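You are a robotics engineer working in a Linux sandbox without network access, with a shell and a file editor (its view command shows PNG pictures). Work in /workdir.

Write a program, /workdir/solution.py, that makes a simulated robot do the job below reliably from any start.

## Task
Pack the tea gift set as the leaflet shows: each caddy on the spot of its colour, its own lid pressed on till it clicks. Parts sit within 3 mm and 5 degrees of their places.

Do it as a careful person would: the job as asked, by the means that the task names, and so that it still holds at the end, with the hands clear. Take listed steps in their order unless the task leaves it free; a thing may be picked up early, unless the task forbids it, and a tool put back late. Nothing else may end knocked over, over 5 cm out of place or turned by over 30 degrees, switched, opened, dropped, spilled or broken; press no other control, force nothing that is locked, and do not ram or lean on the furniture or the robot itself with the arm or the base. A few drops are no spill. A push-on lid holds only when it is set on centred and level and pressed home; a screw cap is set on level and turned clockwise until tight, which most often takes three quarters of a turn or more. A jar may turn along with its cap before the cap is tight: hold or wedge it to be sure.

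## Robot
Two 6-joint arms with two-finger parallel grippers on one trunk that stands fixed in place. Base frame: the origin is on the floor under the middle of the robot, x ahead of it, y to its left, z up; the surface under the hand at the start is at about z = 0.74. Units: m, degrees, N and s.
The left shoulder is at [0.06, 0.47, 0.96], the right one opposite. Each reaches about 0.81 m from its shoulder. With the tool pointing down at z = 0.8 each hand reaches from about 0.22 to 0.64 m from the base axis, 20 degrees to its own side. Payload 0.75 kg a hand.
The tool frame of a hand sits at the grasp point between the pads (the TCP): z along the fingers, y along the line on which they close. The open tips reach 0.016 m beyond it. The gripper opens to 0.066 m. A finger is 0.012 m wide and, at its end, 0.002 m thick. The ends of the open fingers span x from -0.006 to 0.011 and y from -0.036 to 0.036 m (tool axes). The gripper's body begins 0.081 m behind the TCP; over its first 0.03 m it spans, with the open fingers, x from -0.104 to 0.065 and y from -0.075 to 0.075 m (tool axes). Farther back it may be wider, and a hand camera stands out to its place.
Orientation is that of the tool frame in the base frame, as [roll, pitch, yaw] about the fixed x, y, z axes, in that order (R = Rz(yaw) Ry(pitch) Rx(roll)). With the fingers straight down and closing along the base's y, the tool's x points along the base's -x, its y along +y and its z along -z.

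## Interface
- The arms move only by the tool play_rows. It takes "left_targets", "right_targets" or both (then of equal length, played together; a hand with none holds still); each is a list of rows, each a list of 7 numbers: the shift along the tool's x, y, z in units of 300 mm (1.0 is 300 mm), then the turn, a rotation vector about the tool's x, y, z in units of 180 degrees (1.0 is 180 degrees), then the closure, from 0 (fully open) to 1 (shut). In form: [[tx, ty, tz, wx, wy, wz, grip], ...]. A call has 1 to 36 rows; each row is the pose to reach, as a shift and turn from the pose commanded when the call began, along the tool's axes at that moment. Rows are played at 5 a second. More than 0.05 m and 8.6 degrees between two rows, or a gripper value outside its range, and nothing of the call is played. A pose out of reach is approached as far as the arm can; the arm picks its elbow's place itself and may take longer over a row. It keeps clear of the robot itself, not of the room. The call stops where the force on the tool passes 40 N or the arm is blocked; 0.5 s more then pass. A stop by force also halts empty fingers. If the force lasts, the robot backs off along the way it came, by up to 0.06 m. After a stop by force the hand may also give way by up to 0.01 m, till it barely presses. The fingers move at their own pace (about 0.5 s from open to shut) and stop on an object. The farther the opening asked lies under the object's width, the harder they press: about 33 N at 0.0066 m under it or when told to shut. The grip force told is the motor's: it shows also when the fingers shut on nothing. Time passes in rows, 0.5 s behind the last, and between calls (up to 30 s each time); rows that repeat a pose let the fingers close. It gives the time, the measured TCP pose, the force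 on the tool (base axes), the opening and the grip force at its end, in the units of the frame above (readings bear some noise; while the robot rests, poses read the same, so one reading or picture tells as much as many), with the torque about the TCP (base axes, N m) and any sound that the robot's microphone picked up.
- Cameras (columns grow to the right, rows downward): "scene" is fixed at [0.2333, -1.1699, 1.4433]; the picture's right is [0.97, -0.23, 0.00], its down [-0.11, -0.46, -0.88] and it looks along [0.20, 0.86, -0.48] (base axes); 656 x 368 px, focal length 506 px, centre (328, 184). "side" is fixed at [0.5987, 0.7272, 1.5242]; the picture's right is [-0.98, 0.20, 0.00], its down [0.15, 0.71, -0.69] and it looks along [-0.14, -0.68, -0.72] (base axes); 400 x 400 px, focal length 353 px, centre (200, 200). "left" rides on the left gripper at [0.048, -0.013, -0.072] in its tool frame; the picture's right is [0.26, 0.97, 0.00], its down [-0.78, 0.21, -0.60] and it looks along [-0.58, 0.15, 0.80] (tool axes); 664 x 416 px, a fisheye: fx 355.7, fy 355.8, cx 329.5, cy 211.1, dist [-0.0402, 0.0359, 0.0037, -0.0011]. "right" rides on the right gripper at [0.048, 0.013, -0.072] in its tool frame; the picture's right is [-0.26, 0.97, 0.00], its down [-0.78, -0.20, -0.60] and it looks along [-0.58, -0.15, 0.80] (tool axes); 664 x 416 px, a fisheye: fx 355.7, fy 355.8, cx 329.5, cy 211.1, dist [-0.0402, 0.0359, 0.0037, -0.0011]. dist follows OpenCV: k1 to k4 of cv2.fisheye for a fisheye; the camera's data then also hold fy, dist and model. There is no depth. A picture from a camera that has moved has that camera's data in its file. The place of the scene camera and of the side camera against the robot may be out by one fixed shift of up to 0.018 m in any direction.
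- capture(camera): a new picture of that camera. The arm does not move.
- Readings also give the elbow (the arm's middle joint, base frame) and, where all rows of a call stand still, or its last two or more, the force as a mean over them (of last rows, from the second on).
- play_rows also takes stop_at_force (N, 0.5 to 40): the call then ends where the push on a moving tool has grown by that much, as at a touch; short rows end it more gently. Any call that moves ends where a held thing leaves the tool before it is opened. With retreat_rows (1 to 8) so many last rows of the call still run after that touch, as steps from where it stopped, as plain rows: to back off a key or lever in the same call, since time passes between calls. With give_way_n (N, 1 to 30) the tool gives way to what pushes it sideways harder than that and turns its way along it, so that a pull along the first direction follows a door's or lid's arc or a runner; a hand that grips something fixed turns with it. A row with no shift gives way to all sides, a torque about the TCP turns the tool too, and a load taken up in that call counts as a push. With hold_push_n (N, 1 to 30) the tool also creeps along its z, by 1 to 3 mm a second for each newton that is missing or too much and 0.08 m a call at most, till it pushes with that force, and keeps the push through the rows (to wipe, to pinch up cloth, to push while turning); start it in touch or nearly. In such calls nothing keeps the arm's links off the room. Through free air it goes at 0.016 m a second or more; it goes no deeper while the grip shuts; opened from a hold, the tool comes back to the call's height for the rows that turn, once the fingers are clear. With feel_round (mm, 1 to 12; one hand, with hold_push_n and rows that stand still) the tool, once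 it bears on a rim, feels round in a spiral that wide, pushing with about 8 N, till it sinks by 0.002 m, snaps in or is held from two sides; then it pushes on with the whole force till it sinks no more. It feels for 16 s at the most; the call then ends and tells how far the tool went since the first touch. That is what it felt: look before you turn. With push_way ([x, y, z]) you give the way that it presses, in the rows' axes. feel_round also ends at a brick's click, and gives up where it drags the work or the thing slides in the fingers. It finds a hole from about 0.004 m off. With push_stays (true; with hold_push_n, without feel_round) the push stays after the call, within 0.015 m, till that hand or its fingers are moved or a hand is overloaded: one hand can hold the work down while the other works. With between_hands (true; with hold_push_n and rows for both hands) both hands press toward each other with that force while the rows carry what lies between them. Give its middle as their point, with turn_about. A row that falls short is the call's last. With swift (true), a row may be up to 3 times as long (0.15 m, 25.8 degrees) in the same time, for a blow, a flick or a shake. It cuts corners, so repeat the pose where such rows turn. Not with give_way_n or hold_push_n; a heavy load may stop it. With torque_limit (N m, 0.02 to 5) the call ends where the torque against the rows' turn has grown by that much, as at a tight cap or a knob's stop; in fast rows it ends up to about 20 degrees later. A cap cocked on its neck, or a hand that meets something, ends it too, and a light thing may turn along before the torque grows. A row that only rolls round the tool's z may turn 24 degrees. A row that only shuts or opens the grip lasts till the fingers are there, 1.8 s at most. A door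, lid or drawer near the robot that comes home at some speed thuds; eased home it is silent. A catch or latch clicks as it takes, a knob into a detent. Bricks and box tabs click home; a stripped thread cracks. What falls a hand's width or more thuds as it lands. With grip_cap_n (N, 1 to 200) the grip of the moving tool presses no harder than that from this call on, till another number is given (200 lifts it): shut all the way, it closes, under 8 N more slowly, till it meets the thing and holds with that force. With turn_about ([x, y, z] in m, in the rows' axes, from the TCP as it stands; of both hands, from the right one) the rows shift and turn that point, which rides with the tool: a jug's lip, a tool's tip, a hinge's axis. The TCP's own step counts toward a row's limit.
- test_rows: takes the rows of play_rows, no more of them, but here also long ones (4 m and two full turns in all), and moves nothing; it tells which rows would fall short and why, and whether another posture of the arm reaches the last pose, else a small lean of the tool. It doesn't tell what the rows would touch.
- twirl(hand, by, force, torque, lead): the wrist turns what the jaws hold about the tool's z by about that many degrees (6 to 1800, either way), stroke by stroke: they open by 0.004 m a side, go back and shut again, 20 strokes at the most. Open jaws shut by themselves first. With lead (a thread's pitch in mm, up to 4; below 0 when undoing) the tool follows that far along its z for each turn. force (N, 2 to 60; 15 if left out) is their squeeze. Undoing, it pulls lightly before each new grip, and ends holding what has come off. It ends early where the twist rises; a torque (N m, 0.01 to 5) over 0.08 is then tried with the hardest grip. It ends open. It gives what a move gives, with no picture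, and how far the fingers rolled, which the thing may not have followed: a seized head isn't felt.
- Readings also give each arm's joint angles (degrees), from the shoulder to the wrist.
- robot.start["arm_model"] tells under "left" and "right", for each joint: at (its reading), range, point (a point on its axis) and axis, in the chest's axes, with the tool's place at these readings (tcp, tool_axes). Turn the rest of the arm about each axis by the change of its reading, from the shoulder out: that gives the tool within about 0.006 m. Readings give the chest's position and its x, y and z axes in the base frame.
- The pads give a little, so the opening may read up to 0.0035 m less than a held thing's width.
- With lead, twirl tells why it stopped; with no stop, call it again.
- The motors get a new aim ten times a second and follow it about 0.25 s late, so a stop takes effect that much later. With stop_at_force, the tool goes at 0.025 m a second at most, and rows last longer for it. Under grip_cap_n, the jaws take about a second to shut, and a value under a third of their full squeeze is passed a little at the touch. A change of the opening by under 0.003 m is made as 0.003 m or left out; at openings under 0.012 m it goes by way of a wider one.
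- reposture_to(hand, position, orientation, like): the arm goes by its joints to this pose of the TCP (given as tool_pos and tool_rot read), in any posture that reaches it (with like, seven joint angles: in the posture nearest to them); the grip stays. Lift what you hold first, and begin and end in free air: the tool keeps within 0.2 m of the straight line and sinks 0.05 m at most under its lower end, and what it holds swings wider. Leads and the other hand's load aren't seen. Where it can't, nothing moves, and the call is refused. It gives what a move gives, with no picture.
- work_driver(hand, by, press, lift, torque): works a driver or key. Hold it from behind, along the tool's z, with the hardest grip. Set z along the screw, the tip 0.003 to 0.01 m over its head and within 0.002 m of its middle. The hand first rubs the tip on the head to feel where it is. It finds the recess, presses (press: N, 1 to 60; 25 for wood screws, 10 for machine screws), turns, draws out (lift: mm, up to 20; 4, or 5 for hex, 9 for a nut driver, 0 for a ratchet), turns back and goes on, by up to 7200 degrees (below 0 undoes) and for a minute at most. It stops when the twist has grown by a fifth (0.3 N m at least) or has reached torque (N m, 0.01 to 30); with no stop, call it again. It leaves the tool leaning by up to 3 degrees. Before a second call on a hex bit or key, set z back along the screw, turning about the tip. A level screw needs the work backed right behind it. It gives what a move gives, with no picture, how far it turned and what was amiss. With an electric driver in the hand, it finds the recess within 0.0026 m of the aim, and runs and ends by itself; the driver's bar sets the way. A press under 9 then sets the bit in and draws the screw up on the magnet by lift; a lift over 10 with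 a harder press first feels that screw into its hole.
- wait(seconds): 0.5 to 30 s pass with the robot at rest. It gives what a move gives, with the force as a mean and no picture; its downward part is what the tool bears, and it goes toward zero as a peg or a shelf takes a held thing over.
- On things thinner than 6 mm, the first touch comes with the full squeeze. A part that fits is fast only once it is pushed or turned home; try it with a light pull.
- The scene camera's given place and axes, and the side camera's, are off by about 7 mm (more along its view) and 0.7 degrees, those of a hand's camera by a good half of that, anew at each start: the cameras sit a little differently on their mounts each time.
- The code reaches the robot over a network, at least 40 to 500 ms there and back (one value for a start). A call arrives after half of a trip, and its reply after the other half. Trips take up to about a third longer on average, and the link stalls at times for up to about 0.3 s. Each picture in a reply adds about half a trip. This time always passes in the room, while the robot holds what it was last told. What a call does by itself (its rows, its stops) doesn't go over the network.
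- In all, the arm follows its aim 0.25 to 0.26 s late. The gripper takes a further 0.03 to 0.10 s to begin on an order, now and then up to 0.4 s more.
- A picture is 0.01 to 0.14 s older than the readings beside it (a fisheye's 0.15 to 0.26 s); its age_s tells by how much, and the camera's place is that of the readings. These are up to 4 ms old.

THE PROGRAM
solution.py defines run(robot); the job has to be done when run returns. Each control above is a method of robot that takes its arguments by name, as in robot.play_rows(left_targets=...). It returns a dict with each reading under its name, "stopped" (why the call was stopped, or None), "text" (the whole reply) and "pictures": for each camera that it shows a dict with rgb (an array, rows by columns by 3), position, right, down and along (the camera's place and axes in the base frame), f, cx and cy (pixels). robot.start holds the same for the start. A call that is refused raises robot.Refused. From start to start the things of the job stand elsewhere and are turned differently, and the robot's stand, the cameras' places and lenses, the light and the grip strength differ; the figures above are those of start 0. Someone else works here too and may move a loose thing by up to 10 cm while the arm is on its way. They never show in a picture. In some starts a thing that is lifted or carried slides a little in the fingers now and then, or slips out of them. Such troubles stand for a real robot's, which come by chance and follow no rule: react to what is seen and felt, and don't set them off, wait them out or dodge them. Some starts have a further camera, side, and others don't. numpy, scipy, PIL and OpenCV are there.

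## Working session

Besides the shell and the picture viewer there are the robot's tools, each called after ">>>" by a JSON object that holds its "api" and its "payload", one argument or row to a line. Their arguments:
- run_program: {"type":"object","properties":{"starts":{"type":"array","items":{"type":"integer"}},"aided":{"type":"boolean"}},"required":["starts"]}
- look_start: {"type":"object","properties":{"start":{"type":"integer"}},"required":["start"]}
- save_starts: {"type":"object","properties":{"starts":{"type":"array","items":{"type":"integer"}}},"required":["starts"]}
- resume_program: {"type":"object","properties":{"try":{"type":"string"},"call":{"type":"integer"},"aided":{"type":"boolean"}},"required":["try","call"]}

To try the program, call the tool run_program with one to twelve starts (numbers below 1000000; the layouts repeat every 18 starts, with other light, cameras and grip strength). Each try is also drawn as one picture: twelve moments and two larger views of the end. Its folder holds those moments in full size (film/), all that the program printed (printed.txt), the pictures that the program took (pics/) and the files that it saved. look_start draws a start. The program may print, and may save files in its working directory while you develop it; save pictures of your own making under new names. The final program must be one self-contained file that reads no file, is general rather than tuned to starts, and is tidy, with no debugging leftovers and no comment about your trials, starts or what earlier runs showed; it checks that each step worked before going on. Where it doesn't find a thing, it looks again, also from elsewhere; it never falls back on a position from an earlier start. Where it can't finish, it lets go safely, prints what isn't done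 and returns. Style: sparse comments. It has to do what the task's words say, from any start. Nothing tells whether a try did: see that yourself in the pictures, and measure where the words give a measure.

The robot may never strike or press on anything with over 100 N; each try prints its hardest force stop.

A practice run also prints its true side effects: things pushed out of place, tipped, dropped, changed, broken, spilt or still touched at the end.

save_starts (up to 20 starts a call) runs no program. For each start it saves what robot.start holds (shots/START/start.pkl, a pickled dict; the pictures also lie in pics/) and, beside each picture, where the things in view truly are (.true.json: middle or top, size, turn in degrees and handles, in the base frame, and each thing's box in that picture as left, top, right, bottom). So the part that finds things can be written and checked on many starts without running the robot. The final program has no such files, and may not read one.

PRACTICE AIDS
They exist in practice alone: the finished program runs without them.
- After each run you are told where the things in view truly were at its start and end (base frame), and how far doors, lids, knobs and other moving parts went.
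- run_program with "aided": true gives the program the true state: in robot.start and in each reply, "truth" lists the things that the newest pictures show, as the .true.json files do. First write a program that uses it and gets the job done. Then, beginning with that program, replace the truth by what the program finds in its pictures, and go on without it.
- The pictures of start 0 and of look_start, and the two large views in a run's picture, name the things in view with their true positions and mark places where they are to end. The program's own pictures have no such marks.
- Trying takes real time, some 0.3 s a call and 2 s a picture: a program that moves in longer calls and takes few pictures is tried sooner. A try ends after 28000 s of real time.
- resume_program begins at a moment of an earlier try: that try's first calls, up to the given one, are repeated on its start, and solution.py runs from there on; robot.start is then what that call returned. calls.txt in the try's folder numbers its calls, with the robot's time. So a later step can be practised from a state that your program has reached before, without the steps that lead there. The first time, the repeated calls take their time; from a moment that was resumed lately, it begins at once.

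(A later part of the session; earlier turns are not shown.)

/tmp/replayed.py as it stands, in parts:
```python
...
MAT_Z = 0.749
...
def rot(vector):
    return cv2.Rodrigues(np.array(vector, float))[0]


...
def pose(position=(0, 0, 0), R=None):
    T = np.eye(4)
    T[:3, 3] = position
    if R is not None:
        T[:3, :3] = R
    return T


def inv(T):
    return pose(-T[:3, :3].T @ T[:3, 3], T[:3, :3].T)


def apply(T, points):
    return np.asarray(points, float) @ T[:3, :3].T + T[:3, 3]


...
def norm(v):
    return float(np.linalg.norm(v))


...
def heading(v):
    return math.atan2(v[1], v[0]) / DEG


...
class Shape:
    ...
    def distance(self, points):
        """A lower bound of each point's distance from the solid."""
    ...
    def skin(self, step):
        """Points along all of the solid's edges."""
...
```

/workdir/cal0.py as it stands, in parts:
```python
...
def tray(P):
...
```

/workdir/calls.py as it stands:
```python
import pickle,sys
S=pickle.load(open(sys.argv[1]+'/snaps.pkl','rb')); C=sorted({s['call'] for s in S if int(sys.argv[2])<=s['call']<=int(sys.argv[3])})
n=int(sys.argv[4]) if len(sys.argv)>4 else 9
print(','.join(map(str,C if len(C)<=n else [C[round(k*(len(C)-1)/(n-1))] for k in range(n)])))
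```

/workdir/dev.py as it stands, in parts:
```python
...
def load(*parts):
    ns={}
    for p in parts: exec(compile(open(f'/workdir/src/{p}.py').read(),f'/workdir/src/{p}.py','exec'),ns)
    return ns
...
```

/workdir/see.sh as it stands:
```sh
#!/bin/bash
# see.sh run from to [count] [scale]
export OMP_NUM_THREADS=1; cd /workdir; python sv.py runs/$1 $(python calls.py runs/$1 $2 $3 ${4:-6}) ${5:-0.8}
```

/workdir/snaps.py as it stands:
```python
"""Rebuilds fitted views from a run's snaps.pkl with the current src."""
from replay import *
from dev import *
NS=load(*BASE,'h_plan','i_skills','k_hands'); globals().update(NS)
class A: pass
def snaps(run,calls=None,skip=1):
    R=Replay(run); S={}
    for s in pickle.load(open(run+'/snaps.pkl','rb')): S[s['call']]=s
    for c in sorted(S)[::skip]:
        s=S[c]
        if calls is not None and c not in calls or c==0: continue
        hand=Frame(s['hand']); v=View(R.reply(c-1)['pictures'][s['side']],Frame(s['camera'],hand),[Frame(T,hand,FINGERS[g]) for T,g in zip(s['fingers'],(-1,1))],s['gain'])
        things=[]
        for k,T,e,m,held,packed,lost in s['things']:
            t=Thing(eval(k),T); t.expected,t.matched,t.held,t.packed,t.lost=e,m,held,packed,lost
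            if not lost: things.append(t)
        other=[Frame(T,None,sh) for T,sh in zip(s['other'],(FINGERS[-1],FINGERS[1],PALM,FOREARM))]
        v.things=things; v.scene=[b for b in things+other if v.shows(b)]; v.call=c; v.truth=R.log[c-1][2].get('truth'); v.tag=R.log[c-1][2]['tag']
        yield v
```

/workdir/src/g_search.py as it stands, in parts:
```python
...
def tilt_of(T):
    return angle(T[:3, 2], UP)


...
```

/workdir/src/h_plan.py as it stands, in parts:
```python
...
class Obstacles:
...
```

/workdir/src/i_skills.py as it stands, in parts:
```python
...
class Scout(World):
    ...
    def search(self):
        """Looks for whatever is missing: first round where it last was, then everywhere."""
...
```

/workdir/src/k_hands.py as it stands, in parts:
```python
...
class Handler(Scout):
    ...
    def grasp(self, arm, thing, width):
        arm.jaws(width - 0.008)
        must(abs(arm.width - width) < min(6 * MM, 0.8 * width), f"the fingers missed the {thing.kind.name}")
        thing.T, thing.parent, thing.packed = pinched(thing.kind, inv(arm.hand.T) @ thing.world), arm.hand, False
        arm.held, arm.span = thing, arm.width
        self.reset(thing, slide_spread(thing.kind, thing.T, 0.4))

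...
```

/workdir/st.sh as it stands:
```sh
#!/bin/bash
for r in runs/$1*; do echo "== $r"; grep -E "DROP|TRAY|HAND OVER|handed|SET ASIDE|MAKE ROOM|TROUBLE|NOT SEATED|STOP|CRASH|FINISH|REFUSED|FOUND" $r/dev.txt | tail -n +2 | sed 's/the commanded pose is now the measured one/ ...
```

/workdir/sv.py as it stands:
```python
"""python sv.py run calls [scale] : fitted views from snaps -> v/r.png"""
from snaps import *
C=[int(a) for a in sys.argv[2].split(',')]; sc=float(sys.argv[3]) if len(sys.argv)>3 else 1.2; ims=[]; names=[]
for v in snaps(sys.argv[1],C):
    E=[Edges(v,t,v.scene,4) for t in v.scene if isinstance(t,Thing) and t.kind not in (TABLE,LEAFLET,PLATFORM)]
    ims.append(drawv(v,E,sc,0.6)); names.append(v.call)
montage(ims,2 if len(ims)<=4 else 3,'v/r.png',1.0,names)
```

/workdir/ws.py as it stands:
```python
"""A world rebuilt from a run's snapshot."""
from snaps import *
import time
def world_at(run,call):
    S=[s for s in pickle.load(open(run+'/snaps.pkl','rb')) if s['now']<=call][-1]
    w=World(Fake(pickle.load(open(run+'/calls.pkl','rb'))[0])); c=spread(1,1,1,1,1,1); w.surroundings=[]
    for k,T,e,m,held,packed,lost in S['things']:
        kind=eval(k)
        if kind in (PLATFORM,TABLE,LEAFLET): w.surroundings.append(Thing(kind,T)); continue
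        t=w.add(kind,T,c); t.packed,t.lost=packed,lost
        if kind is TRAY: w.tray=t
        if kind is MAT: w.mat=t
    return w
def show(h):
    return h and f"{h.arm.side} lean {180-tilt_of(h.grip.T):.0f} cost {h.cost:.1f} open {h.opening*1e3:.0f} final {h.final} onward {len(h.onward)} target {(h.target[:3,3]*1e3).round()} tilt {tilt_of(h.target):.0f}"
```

```bash
cd /workdir && ./st.sh 029 170 14 | grep -v truth;  awk -F'[][ ]' '$2>=60 && $2<=150' runs/029_start3004/dev.txt | grep -v truth | cut -c1-170 | head -70
```

```text
== runs/029_start2020
[99 241s] TROUBLE the short divider has caught on something
[101 244s] TROUBLE the short divider can't be set down in this grip
[101 244s] SET ASIDE short divider
[217 500s] TRAY (31, 73) [ 1.  -0.1 -0.   0.   0.  -0. ]
[437 864s] TROUBLE the black lid needs another grip
[450 914s] NOT SEATED blue caddy [6.1 0.1 0. ] 39/60 est-true [4.5 1.5 1.8] tilt 0.0/0
[453 928s] TROUBLE something has moved
[459 938s] FOUND [('blue cad', 565, 18, 0)] missing [] 4s
[467 973s] TROUBLE something has moved
[473 983s] FOUND [('blue cad', 565, 18, 0)] missing [] 4s
[688 1373s] FINISH MB 613 unfilled [] failures 4 lag [[[-0.0, -0.2, 0.1, -0.0, -0.1, -0.0], [-0.1, -0.0, -0.0, 0.1, 0.2, 0.1]], [[0.0, -0.3, 0.2, -0.0, -0.2, -0.0], [0.1,
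== runs/029_start2024
[501 981s] FINISH MB 613 unfilled [] failures 0 lag [[[-0.1, -0.3, -0.1, -0.0, -0.0, -0.1], [-0.1, -0.1, 0.1, 0.1, 0.2, -0.0]], [[0.0, -0.0, 0.0, -0.0, -0.1, 0.0], [0.1, 
== runs/029_start2025
[523 1021s] NOT SEATED blue caddy [3.8 0.1 0.1] 34/49 est-true [0.2 0.1 1.8] tilt 0.1/0
[580 1126s] FINISH MB 613 unfilled [] failures 0 lag [[[-0.1, -0.2, 0.0, 0.0, -0.1, 0.0], [0.0, 0.1, 0.2, 0.2, -0.0, 0.2]], [[-0.0, -0.1, -0.1, 0.1, 0.0, -0.1], [-0.0, 0.
== runs/029_start2026
[194 436s] TROUBLE something has moved
[201 457s] FOUND [('orange c', 350, 141, 0)] missing [] 4s
[215 495s] STOP row 7 (right hand): the held thing left the tool; 
[215 495s] TROUBLE the right arm was stopped on its way
[223 513s] FOUND [('orange c', 415, 93, 91)] missing [] 1s
[604 1203s] FINISH MB 613 unfilled [] failures 2 lag [[[-0.1, 0.2, 0.0, -0.1, -0.1, -0.2], [-0.0, 0.3, 0.1, -0.0, 0.2, -0.1]], [[0.0, -0.2, 0.0, -0.1, -0.1, 0.0], [0.0, 0
== runs/029_start3000
[55 160s] DROP belief shifted [-32.  13.]
[58 173s] TROUBLE the tray has moved
[213 537s] STOP row 5 (left hand): the held thing left the tool; 
[213 537s] TROUBLE the lift was stopped
[222 552s] FOUND [('green ca', 662, 357, 0)] missing [] 1s
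[383 883s] TROUBLE something has moved
[389 896s] FOUND [('black li', 388, 339, 0)] missing [] 0s
[571 1266s] FINISH MB 612 unfilled [] failures 2 lag [[[0.0, -0.3, -0.1, -0.1, 0.0, -0.1], [-0.0, -0.0, -0.1, 0.1, 0.3, 0.1]], [[0.3, 0.3, 0.1, 0.1, -0.2, -0.2], [0.3, 0.
== runs/029_start3001
[105 263s] DROP belief shifted [ 60. -33.]
[105 263s] TROUBLE the short divider can't be set down in this grip
[105 263s] SET ASIDE short divider
[113 280s] TROUBLE the short divider doesn't go in
[129 313s] TROUBLE the tray has moved
[538 1076s] STOP row 5 (right hand): the held thing left the tool; 
[538 1076s] TROUBLE the lift was stopped
[545 1088s] FOUND [('cover', 464, -428, 0)] missing [] 0s
[578 1158s] FINISH MB 613 unfilled [] failures 4 lag [[[-0.1, -0.1, -0.0, 0.0, -0.1, -0.1], [-0.1, 0.2, 0.2, 0.2, 0.0, 0.2]], [[0.1, 0.0, -0.2, 0.1, -0.1, 0.0], [0.0, 0.2
== runs/029_start3002
[217 497s] DROP belief shifted [13. 17.]
[219 503s] TROUBLE the tray has moved
[387 796s] TROUBLE the black lid needs another grip
[585 1174s] FINISH MB 613 unfilled [] failures 1 lag [[[0.1, -0.1, -0.2, -0.1, -0.0, -0.2], [-0.0, 0.0, 0.0, 0.2, 0.2, -0.1]], [[0.1, 0.0, 0.2, -0.2, -0.2, -0.0], [0.2, 0
== runs/029_start3003
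[298 633s] DROP belief shifted [26. 11.]
[298 633s] TROUBLE the orange lid can't be set down in this grip
[298 633s] SET ASIDE orange lid
[311 672s] TROUBLE the tray has moved
[598 1179s] FINISH MB 622 unfilled [] failures 2 lag [[[-0.1, -0.2, 0.2, -0.0, -0.2, -0.0], [-0.0, -0.0, 0.1, 0.1, 0.1, 0.2]], [[-0.1, -0.2, 0.2, 0.0, -0.1, -0.2], [-0.1,
== runs/029_start3004
[87 223s] TROUBLE the short divider isn't seen in the hand
[91 238s] TROUBLE the tray has moved
[91 238s] TROUBLE the short divider can't be set down in this grip
[91 238s] SET ASIDE short divider
[126 336s] HAND OVER short divider
[142 369s]  handed over
[152 395s] TROUBLE the short divider doesn't go in
[190 479s] HAND OVER short divider
[203 508s]  handed over
[231 569s] HAND OVER short divider
[243 595s]  handed over
[269 658s] HAND OVER short divider
[283 682s]  handed over
[311 745s] HAND OVER short divider
== runs/029_start3005
[57 156s] TROUBLE the long divider can't be set down in this grip
[57 156s] SET ASIDE long divider
[65 171s] TROUBLE the long divider doesn't go in
[84 221s] SET ASIDE long divider
[388 832s] TROUBLE the black lid can't be set down in this grip
[388 832s] SET ASIDE black lid
[402 862s] FOUND [('black li', 442, 160, 0)] missing [] 0s
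[605 1240s] DROP belief shifted [24. 17.]
[605 1240s] TROUBLE the cover can't be set down in this grip
[605 1240s] SET ASIDE cover
[624 1279s] TROUBLE the tray has moved
[674 1371s] FINISH MB 616 unfilled [] failures 5 lag [[[-0.1, -0.1, -0.1, -0.1, -0.3, -0.2], [-0.2, 0.1, 0.1, 0.1, 0.0, 0.1]], [[-0.1, -0.1, 0.2, -0.1, -0.2, -0.2], [-0.0
[62 163s]   settle 3 [0.7 1.1] [ 0.1 -0.4  0.1]
[63 163s]  hold 149/185 moved [ 0.2 -0.1 -0.1  0.   0.   0. ] w 1.9 est-true [-0.5 -0.2 -0.1] tilt 0.4/0
[65 166s]  hold 175/186 moved [-0.2 -0.1 -0.2  0.1 -0.   0. ] w 1.9 est-true [-0.1 -0.6  0.2] tilt 0.6/1
[66 170s]   press 3 [-1.4  0.6 -0.1 -0.7 -0.5  0.4] F [1.03, 2.24, 9.42] q [ 24.  63.  41.  28.  68. -74.]
[67 170s]  hold 174/192 moved [-1.1 -0.2 -1.7  0.1 -1.   0.1] w 1.9 est-true [-0.7 -0.6  0.5] tilt 0.6/0
[68 172s]   rest [-0.1 -0.1  0.3 -0.1  0.1 -0.1]
[69 173s]   jaws 20 -> 19.9 0.1 [ 0.1  0.   0.  -0.   0.  -0. ]
[72 175s]  released 180/197 off [-0.4 -0.6 -0.1 -0.   0.3 -0. ] est-true [ 0.7  0.4 -0.3] tilt 0.3/0
[72 175s] SITS long divider [ 0.7 -0.   0.1] 180/197 est-true [ 0.6  0.4 -0.2] tilt 0.1/0
[72 175s] PICK short divider right lean 35 x -41 cost 1.3  open 19 tilt 0 final at [463. -19. 765.] q [ 36.  45.  81.  46.  42. -85.]
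[74 193s]  vantage right short divider True [382. -31. 873.]
[75 193s]  watch 55/85 moved [ 0.1 -0.1  0.  -0.   0.   0. ] est-true [ 0.1  0.2 -0.3] tilt 0.1/0
[77 200s]  watch 83/83 moved [-0.1  0.   0.  -0.  -0.   0. ] est-true [ 0.2  0.2 -0.3] tilt 0.1/0
[79 203s]  watch 83/85 moved [ 0.  0.  0. -0. -0.  0.] est-true [ 0.2  0.2 -0.3] tilt 0.1/0
[82 207s]   settle 3 [1.  0.3] [-0.2 -0.4  0.4]
[83 208s]   jaws -5 -> 1.9 26.9 [ 0.1 -0.   0.   0.1 -0.1 -0.1]
[84 210s]  hold 83/85 moved [0. 0. 0. 0. 0. 0.] w 1.9 est-true [-0.5 -0.4 -0.1] tilt 0.4/0
[86 223s]  vantage left short divider True [592. 100. 907.]
[87 223s] TROUBLE the short divider isn't seen in the hand
[90 238s]  vantage left short divider True [593. 122. 916.]
[91 238s] TROUBLE the tray has moved
[91 238s] TROUBLE the short divider can't be set down in this grip
[91 238s] SET ASIDE short divider
[94 259s]  vantage left short divider True [373.  53. 872.]
[95 259s]  hold 96/100 moved [12.1  0.1  6.8 -0.  14.4  0.2] w 1.9 est-true [ -9.4 -47.5   0.2] tilt 14.5/15
[99 267s]   settle 4 [ 0.5 -0.1] [ 0.2 -0.6  0.2]
[100 267s]  hold 107/111 moved [-0.3 -0.  -0.8 -0.  -0.1 -0. ] w 1.9 est-true [ -9.9 -47.7   0. ] tilt 0.7/1
[102 270s]  hold 59/67 moved [ 0.4 -0.  -0.1  0.  -0.  -0. ] w 1.9 est-true [ -9.1 -47.9   0. ] tilt 0.4/1
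[103 272s]   press 3 [-0.7 -0.1  0.4 -0.1 -0.2  0.1] F [-1.02, -0.09, 11.0] q [  31.   46.   88.   74.   43. -114.]
[104 272s]  hold 58/66 moved [-0.1 -0.  -0.1  0.  -0.1  0. ] w 1.9 est-true [ -8.7 -47.6  -0.1] tilt 0.3/0
[105 274s]   rest [ 0.   0.   0.1 -0.1  0.1  0.1]
[106 275s]   jaws 20 -> 19.9 0.1 [-0.   0.3  0.4  0.2 -0.1  0.2]
[109 277s]  released 70/81 off [ 0.3 -0.1  0.3 -0.   0.1  0.1] est-true [ -8.3 -47.4  -0.3] tilt 0.1/0
[111 290s]  vantage left tray True [552.  21. 874.]
[114 302s]  vantage right tray True [615. -92. 865.]
[115 302s] AUDIT [('long di', 0.6, '150/162')]
[115 302s] PICK short divider left lean 20 x -26 cost 0.1 HANDOVER open 19 tilt 0 relay [463. -19. 749.] at [463. -20. 765.] q [-44.  56.  55. -20.  57.  52.]
[117 320s]  vantage left short divider True [379. -21. 871.]
[118 320s]  watch 98/99 moved [ 0.1  0.1  0.  -0.   0.   0. ] est-true [ -8.4 -47.2  -0.3] tilt 0.1/0
[120 328s]  watch 74/77 moved [-0.2 -0.   0.  -0.  -0.  -0.1] est-true [ -8.5 -47.4  -0.3] tilt 0.1/0
[122 330s]  watch 85/87 moved [ 0.1  0.1 -0.  -0.  -0.  -0.1] est-true [ -8.4 -47.4  -0.3] tilt 0.1/0
[124 333s]   settle 2 [ 0.2 -0.1] [-0.2  0.3  0.1]
[125 334s]   jaws -5 -> 1.9 26.8 [0.  0.3 0.3 0.2 0.  0. ]
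[126 336s]  hold 85/87 moved [0. 0. 0. 0. 0. 0.] w 1.9 est-true [ -9.1 -47.7  -0.9] tilt 0.7/1
[126 336s] HAND OVER short divider
[128 348s]  vantage right short divider True [ 458. -129.  965.]
[129 348s]  hold 79/80 moved [-0.  -0.3 -1.4 -0.4  0.2 -0. ] w 1.9 est-true [ -6.3 -60.   -0.1] tilt 20.0/20
[131 353s]  hold 65/69 moved [-0.5  0.2 -0.6  0.1 -0.7 -0.1] w 1.9 est-true [ -6.2 -59.9  -0.3] tilt 20.5/20
[133 358s]   settle 2 [0.2 0.5] [ 0.1 -0.2 -0. ]
[134 358s]  hold 70/73 moved [-0.1  0.1 -0.7  0.1 -0.1 -0. ] w 1.9 est-true [ -6.2 -59.5  -0.7] tilt 20.5/20
[138 365s]   settle 4 [ 1.2 -1.4] [-0.4  0.3 -0. ]
[139 366s]   jaws -5 -> 2.1 27.0 [ 0.2 -0.1  0.2  0.1  0.   0. ]
[140 367s]   jaws 18 -> 17.8 0.1 [ 0.   1.1  3.6 -0.1 -0.3  0. ]
[142 369s]  hold 88/89 moved [-1.5 -0.4 -0.4  0.5 -2.4  0.2] w 2.1 est-true [ -5.6 -59.   -0.5] tilt 18.5/20
[142 369s]  handed over
[145 387s]  vantage left short divider True [322.  41. 896.]
[146 387s]  hold 80/84 moved [ 1.  -0.  -1.2  0.1  1.7  0.1] w 2.1 est-true [ -9.7 -46.5   0.7] tilt 1.8/2
[149 392s]   settle 3 [ 0.6 -0.1] [-0.   0.5  0. ]
[150 392s]  hold 99/101 moved [ 0.5 -0.  -0.3  0.   0.2  0. ] w 2.1 est-true [ -9.  -47.    0.2] tilt 0.5/0
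```

View /workdir/runs/029_start3004/film.png

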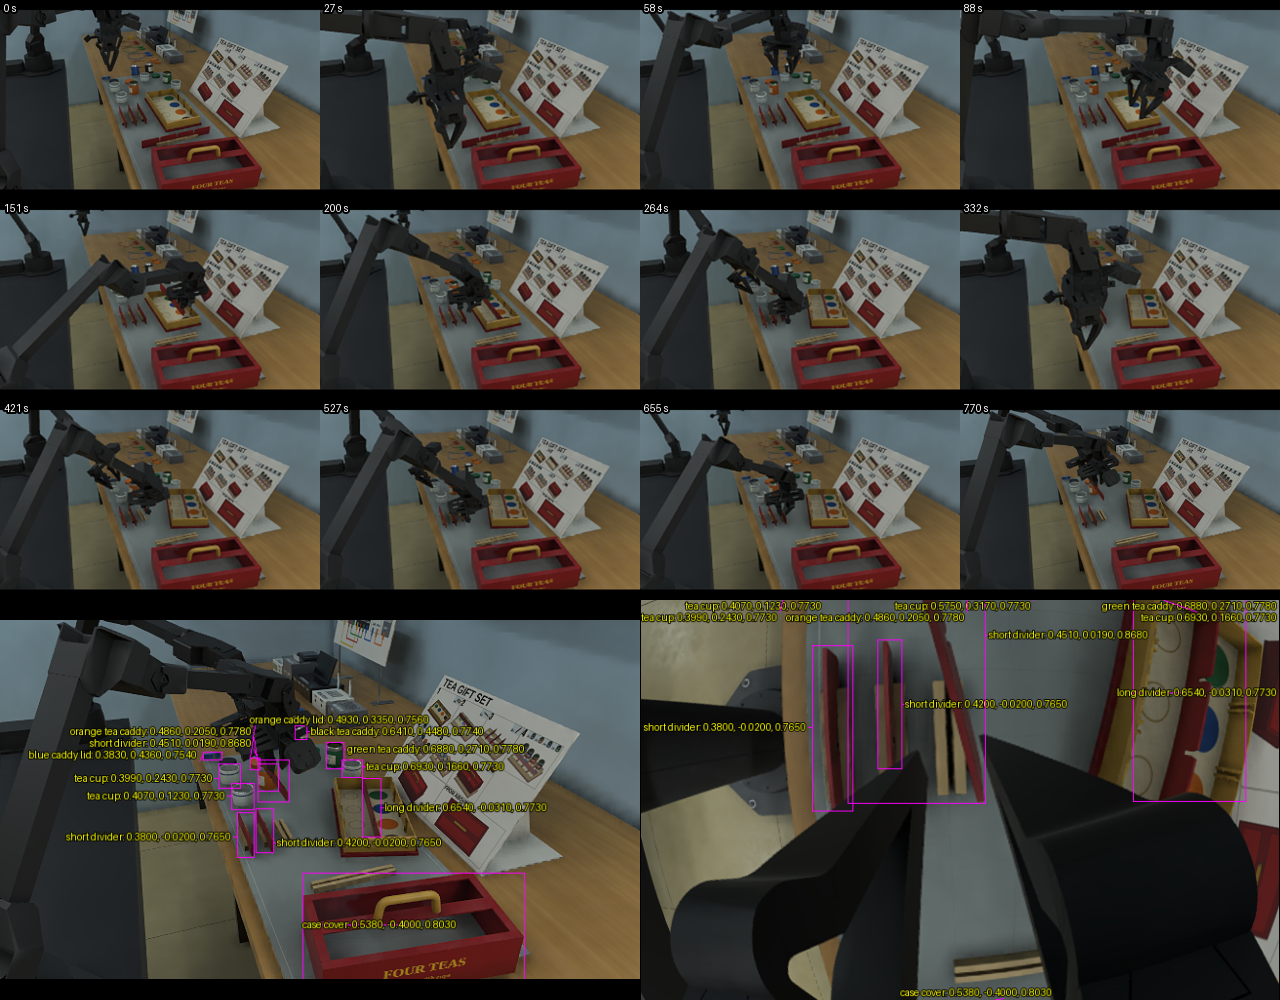

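```bash
cd /workdir && cat > t65.py <<'EOF'
"""slides seen by check_hold"""
import glob,re,sys,numpy as np,collections
N=collections.Counter()
for f in sorted(glob.glob('runs/02[0-9]*/dev.txt')+glob.glob('runs/01[6-9]*/dev.txt')):
    kind=None; prev=''; k=0; ho=False
    for l in open(f):
        m=re.search(r'PICK (\w+ \w+).*? x (-?\d+)',l)
        if m: kind=m.group(1).replace(' left','').replace(' right',''); x=m.group(2); k=0; N[kind.split()[-1] if 'div' not in kind else kind]+=1; ho='HANDOVER' in l
        m=re.search(r'^\[(\d+).* hold (\S+) moved \[(.*?)\].*?(tilt.*)?$',l)
        if m and not ho:
            g=np.array(m.group(3).split(),float); k+=1
            if (np.abs(g[3:]).max()>4.5 or np.linalg.norm(g[:3])>5) and 'press' not in prev: print(f[5:-8],m.group(1),kind,'x',x,'hold#',k,m.group(2),g,m.group(4))
        prev=l
print(N)
EOF
python t65.py | cut -c1-150
```

```text
019_start28 85 short divider x -24 hold# 2 85/90 [ 1.8 -0.   2.6  0.   4.8 -0. ] tilt 4.7/4
020_start37 448 cup x 2 hold# 2 107/133 [-1.5  0.1 -6.2 -0.4 -0.6  0.2] tilt 0.5/0
021_start47 115 short divider x -22 hold# 2 53/55 [ 2.1 -0.   4.3  0.   6.5 -0. ] tilt 6.7/7
021_start47 139 short divider x -26 hold# 2 36/36 [ 3.9  0.   3.7  0.1  4.4 -0. ] tilt 4.4/3
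022_start60 158 short divider x -22 hold# 2 82/85 [ 0.9  0.   4.   0.   5.5 -0.1] tilt 5.6/6
022_start61 122 short divider x -36 hold# 2 79/87 [ 2.3  0.1  3.6 -0.   5.  -0.1] tilt 5.3/5
022_start61 494 cup x -0 hold# 2 91/137 [-3.1  0.2 -4.7 -0.2 -1.8  0.1] tilt 1.5/2
022_start70 61 long divider x -112 hold# 2 153/161 [ 3.5  0.   4.1 -0.   2.5  0. ] tilt 2.5/3
022_start70 511 cover x -2 hold# 2 212/241 [ 3.1  2.3  4.9 -1.7  0.5  0.4] tilt 1.5/2
023_start208 398 black lid x 4 hold# 2 50/50 [-0.2  0.   7.   0.1 -0.8  0. ] None
023_start210 568 cover x -2 hold# 2 224/267 [ 3.2  1.3  5.  -0.5  0.5  0.7] None
023_start211 219 orange caddy x -5 hold# 2 75/99 [ 8.2 -0.7  5.8  0.7  1.9  0.1] None
023_start214 129 short divider x -26 hold# 2 70/75 [ 2.5  0.   2.   0.   4.8 -0. ] None
024_start919 553 orange lid x -3 hold# 4 28/52 [-11.5  -1.5  15.9   0.6  17.7   5. ] tilt 17.9/179
024_start919 555 orange lid x -3 hold# 5 38/58 [-2.3 -2.5  6.1  3.3 25.9  1.8] tilt 25.9/161
024_start919 625 orange lid x -0 hold# 5 20/31 [-8.5 -0.1  2.2 -2.4 10.8  1.8] tilt 11.3/179
024_start922 416 blue lid x -2 hold# 1 35/43 [-2.2 -0.3 -2.7  1.1 -8.4 -0.4] tilt 8.4/10
026_start1046 87 cup x 12 hold# 2 65/100 [ 1.6  0.4 -3.6 -0.8 -4.7  0.4] tilt 4.5/1
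027_start1062 341 blue caddy x -3 hold# 2 34/52 [ 5.9 -0.7 -5.3  0.7 -1.6 -0.6] tilt 1.8/2
027_start1079 365 green caddy x -2 hold# 2 79/105 [ 2.5  0.3  4.9  0.1 -0.1  0.2] tilt 0.2/0
027_start1079 425 blue lid x -3 hold# 2 42/43 [ 1.7  0.1 -1.2  0.2  7.5 -0.1] tilt 7.7/8
027_start1079 452 black lid x 4 hold# 1 40/46 [  2.5   0.3  -0.7  -1.4 -12.9  -0.1] None
027_start2002 138 short divider x -24 hold# 2 76/79 [ 2.3  0.   3.1  0.   6.6 -0. ] tilt 6.7/6
028_start1063 355 orange lid x 4 hold# 1 51/55 [ 1.2 -0.1  6.7  0.2  4.5 -0. ] tilt 15.8/14
028_start1064 193 orange caddy x 4 hold# 2 81/96 [ 0.6 -0.2  5.7  0.3  0.8 -0.4] tilt 0.7/1
028_start1069 500 cup x -0 hold# 2 106/137 [-3.7  0.1 -5.5 -0.3 -2.2  0.1] tilt 2.2/2
028_start2021 66 long divider x -50 hold# 4 164/169 [ 3.4  0.1  3.9  0.   3.4 -0. ] tilt 3.3/3
029_start2024 262 black caddy x -0 hold# 2 79/99 [ 1.9 -0.7  6.7  0.6 -0.3  0.5] tilt 0.3/1
029_start3002 406 black lid x 2 hold# 2 51/53 [ 2.1 -0.3 -1.6  0.1 -9.2 -0.2] None
029_start3003 221 black caddy x 4 hold# 2 83/97 [-0.6 -0.5  5.7  0.7 -0.2  0. ] tilt 0.8/1
029_start3004 95 short divider x -41 hold# 2 96/100 [12.1  0.1  6.8 -0.  14.4  0.2] tilt 14.5/15
029_start3005 388 black lid x 4 hold# 1 46/48 [  1.9   0.3  -2.4  -2.2 -11.   -0.2] None
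Counter({'caddy': 389, 'lid': 378, 'cup': 335, 'short divider': 216, 'long divider': 90, 'cover': 82})
```

```bash
cd /workdir && export OMP_NUM_THREADS=1; cat > t66.py <<'EOF'
"""nominal clearance of the load along a recorded carry"""
from ws import *
run,call=sys.argv[1],int(sys.argv[2])
S=[s for s in pickle.load(open(run+'/snaps.pkl','rb')) if s['now']<call][-1]
start,log=pickle.load(open(run+'/calls.pkl','rb'))
w=world_at(run,call-1)
for c in range(call-2,call+3):
    n,k,rep=log[c-1]; print(c,n,rep['tag'][1:],[(a,len(b)) for a,b in k.items() if 'targets' in a],rep.get('stopped'),rep.get('heard'),[(s,rep.get(s+'_tool_pos'),rep.get(s+'_ft_force')) for s in('left','right') if s+'_targets' in k])
n,k,rep=log[call-1]; key=next(a for a in k if 'targets' in a); side=key.split('_')[0]
prev=log[call-2][2]; T0=pose(prev[side+'_tool_pos'],Rotation.from_euler('xyz',prev[side+'_tool_rot'],degrees=True).as_matrix())
held=next((eval(kk),T) for kk,T,e,m,h,p,l in S['things'] if h)
hand=S['hand'] if S['side']==side else None
rel=inv(hand)@held[1]; load=held[0].shape.skin(0.005); ob=Obstacles([w.tray])
for i,r in enumerate(k[key]):
    H=hand@pose(np.array(r[:3])*.3,rot(np.array(r[3:6])*np.pi)); P=apply(H@rel,load)
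    print(i+1,(H[:3,3]*1e3).round(),'lowest',round((P[:,2].min()-MAT_Z)*1e3),'tilt',round(tilt_of(H@rel)),'yaw',round(heading((H@rel)[:,0])),'to tray',round(w.tray.shape.distance(apply(inv(w.tray.T),P)).min()*1e3))
EOF
python t66.py runs/029_start3004 85; python t66.py runs/027_start2013 56
```

```text
83 play_rows ('pick', 'jaws') [('right_targets', 3)] None None [('right', [0.4622, -0.0627, 0.7891], [2.4, 1.0, 0.1])]
84 play_rows ('pick',) [('right_targets', 5)] None None [('right', [0.4625, -0.0634, 0.8182], [1.6, 1.8, -2.6])]
85 play_rows ('place', 'carry', 'travel') [('right_targets', 31)] None None [('right', [0.5537, -0.0246, 0.845], [-2.4, -2.9, 6.3])]
86 play_rows ('place', 'carry', 'vantage') [('left_targets', 25)] None None [('left', [0.5929, 0.1031, 0.9118], [-7.4, 4.0, -0.9])]
87 capture ('place', 'carry', 'check_hold') [] None None []
54 play_rows ('pick', 'jaws') [('right_targets', 3)] None None [('right', [0.4496, -0.2178, 0.7866], [0.9, -0.4, 0.1])]
55 play_rows ('pick',) [('right_targets', 5)] None None [('right', [0.4487, -0.2179, 0.8165], [-0.7, -0.2, -3.2])]
56 play_rows ('place', 'carry', 'travel') [('right_targets', 31)] stopped in row 18 (right hand): the held thing left the tool; the commanded pose is now the measured one None [('right', [0.5246, -0.093, 0.9166], [4.7, 3.4, 1.9])]
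57 reposture_to ('audit', 'search', 'travel', 'sync') [] None None []
58 play_rows ('audit', 'search', 'travel') [('right_targets', 11)] None None [('right', [0.5155, -0.1694, 0.9372], [-5.9, -3.0, -0.9])]Traceback (most recent call last):
  File "/workdir/t66.py", line 11, in <module>
    held=next((eval(kk),T) for kk,T,e,m,h,p,l in S['things'] if h)
StopIteration
Traceback (most recent call last):
  File "/workdir/t66.py", line 11, in <module>
    held=next((eval(kk),T) for kk,T,e,m,h,p,l in S['things'] if h)
StopIteration
```

```bash
cd /workdir && export OMP_NUM_THREADS=1; cat > t66.py <<'EOF'
"""nominal clearance of the load along a recorded carry"""
from ws import *
run,call,kind=sys.argv[1],int(sys.argv[2]),eval(sys.argv[3])
S=[s for s in pickle.load(open(run+'/snaps.pkl','rb')) if s['now']<call][-1]
start,log=pickle.load(open(run+'/calls.pkl','rb')); w=world_at(run,call-1); side=S['side']
def rd(c): r=log[c-1][2]; return pose(r[side+'_tool_pos'],Rotation.from_euler('xyz',r[side+'_tool_rot'],degrees=True).as_matrix())
C=inv(rd(S['call']))@S['hand']; grasp=rd(call-2)@C
th=min((t for t in w.things if t.kind is kind),key=lambda t:norm(t.centre-grasp[:3,3])); rel=inv(grasp)@th.T; load=kind.shape.skin(0.005)
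for i,r in enumerate(log[call-1][1][side+'_targets']):
    H=rd(call-1)@pose(np.array(r[:3])*.3,rot(np.array(r[3:6])*np.pi))@C; P=apply(H@rel,load)
    print(i+1,(H[:3,3]*1e3).round(),'mid',(P.mean(0)*1e3).round(),'lowest',round((P[:,2].min()-MAT_Z)*1e3),'tilt',round(tilt_of(H@rel)),'yaw',round(heading((H@rel)[:,0])),'to tray',round(w.tray.shape.distance(apply(inv(w.tray.T),P)).min()*1e3))
EOF
python t66.py runs/029_start3004 85 SHORT | awk 'NR%2==1'; python t66.py runs/027_start2013 56 LONG | head -19 | awk 'NR%2==1'; ./see.sh 029_start3004 87 91 2 0.9
```

```text
Traceback (most recent call last):
  File "/workdir/t66.py", line 7, in <module>
    C=inv(rd(S['call']))@S['hand']; grasp=rd(call-2)@C
          ~~^^^^^^^^^^^
  File "/workdir/t66.py", line 6, in rd
    def rd(c): r=log[c-1][2]; return pose(r[side+'_tool_pos'],Rotation.from_euler('xyz',r[side+'_tool_rot'],degrees=True).as_matrix())
                                          ~^^^^^^^^^^^^^^^^^^
KeyError: 'right_tool_pos'
Traceback (most recent call last):
  File "/workdir/t66.py", line 7, in <module>
    C=inv(rd(S['call']))@S['hand']; grasp=rd(call-2)@C
          ~~^^^^^^^^^^^
  File "/workdir/t66.py", line 6, in rd
    def rd(c): r=log[c-1][2]; return pose(r[side+'_tool_pos'],Rotation.from_euler('xyz',r[side+'_tool_rot'],degrees=True).as_matrix())
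                                          ~^^^^^^^^^^^^^^^^^^
KeyError: 'right_tool_pos'
```

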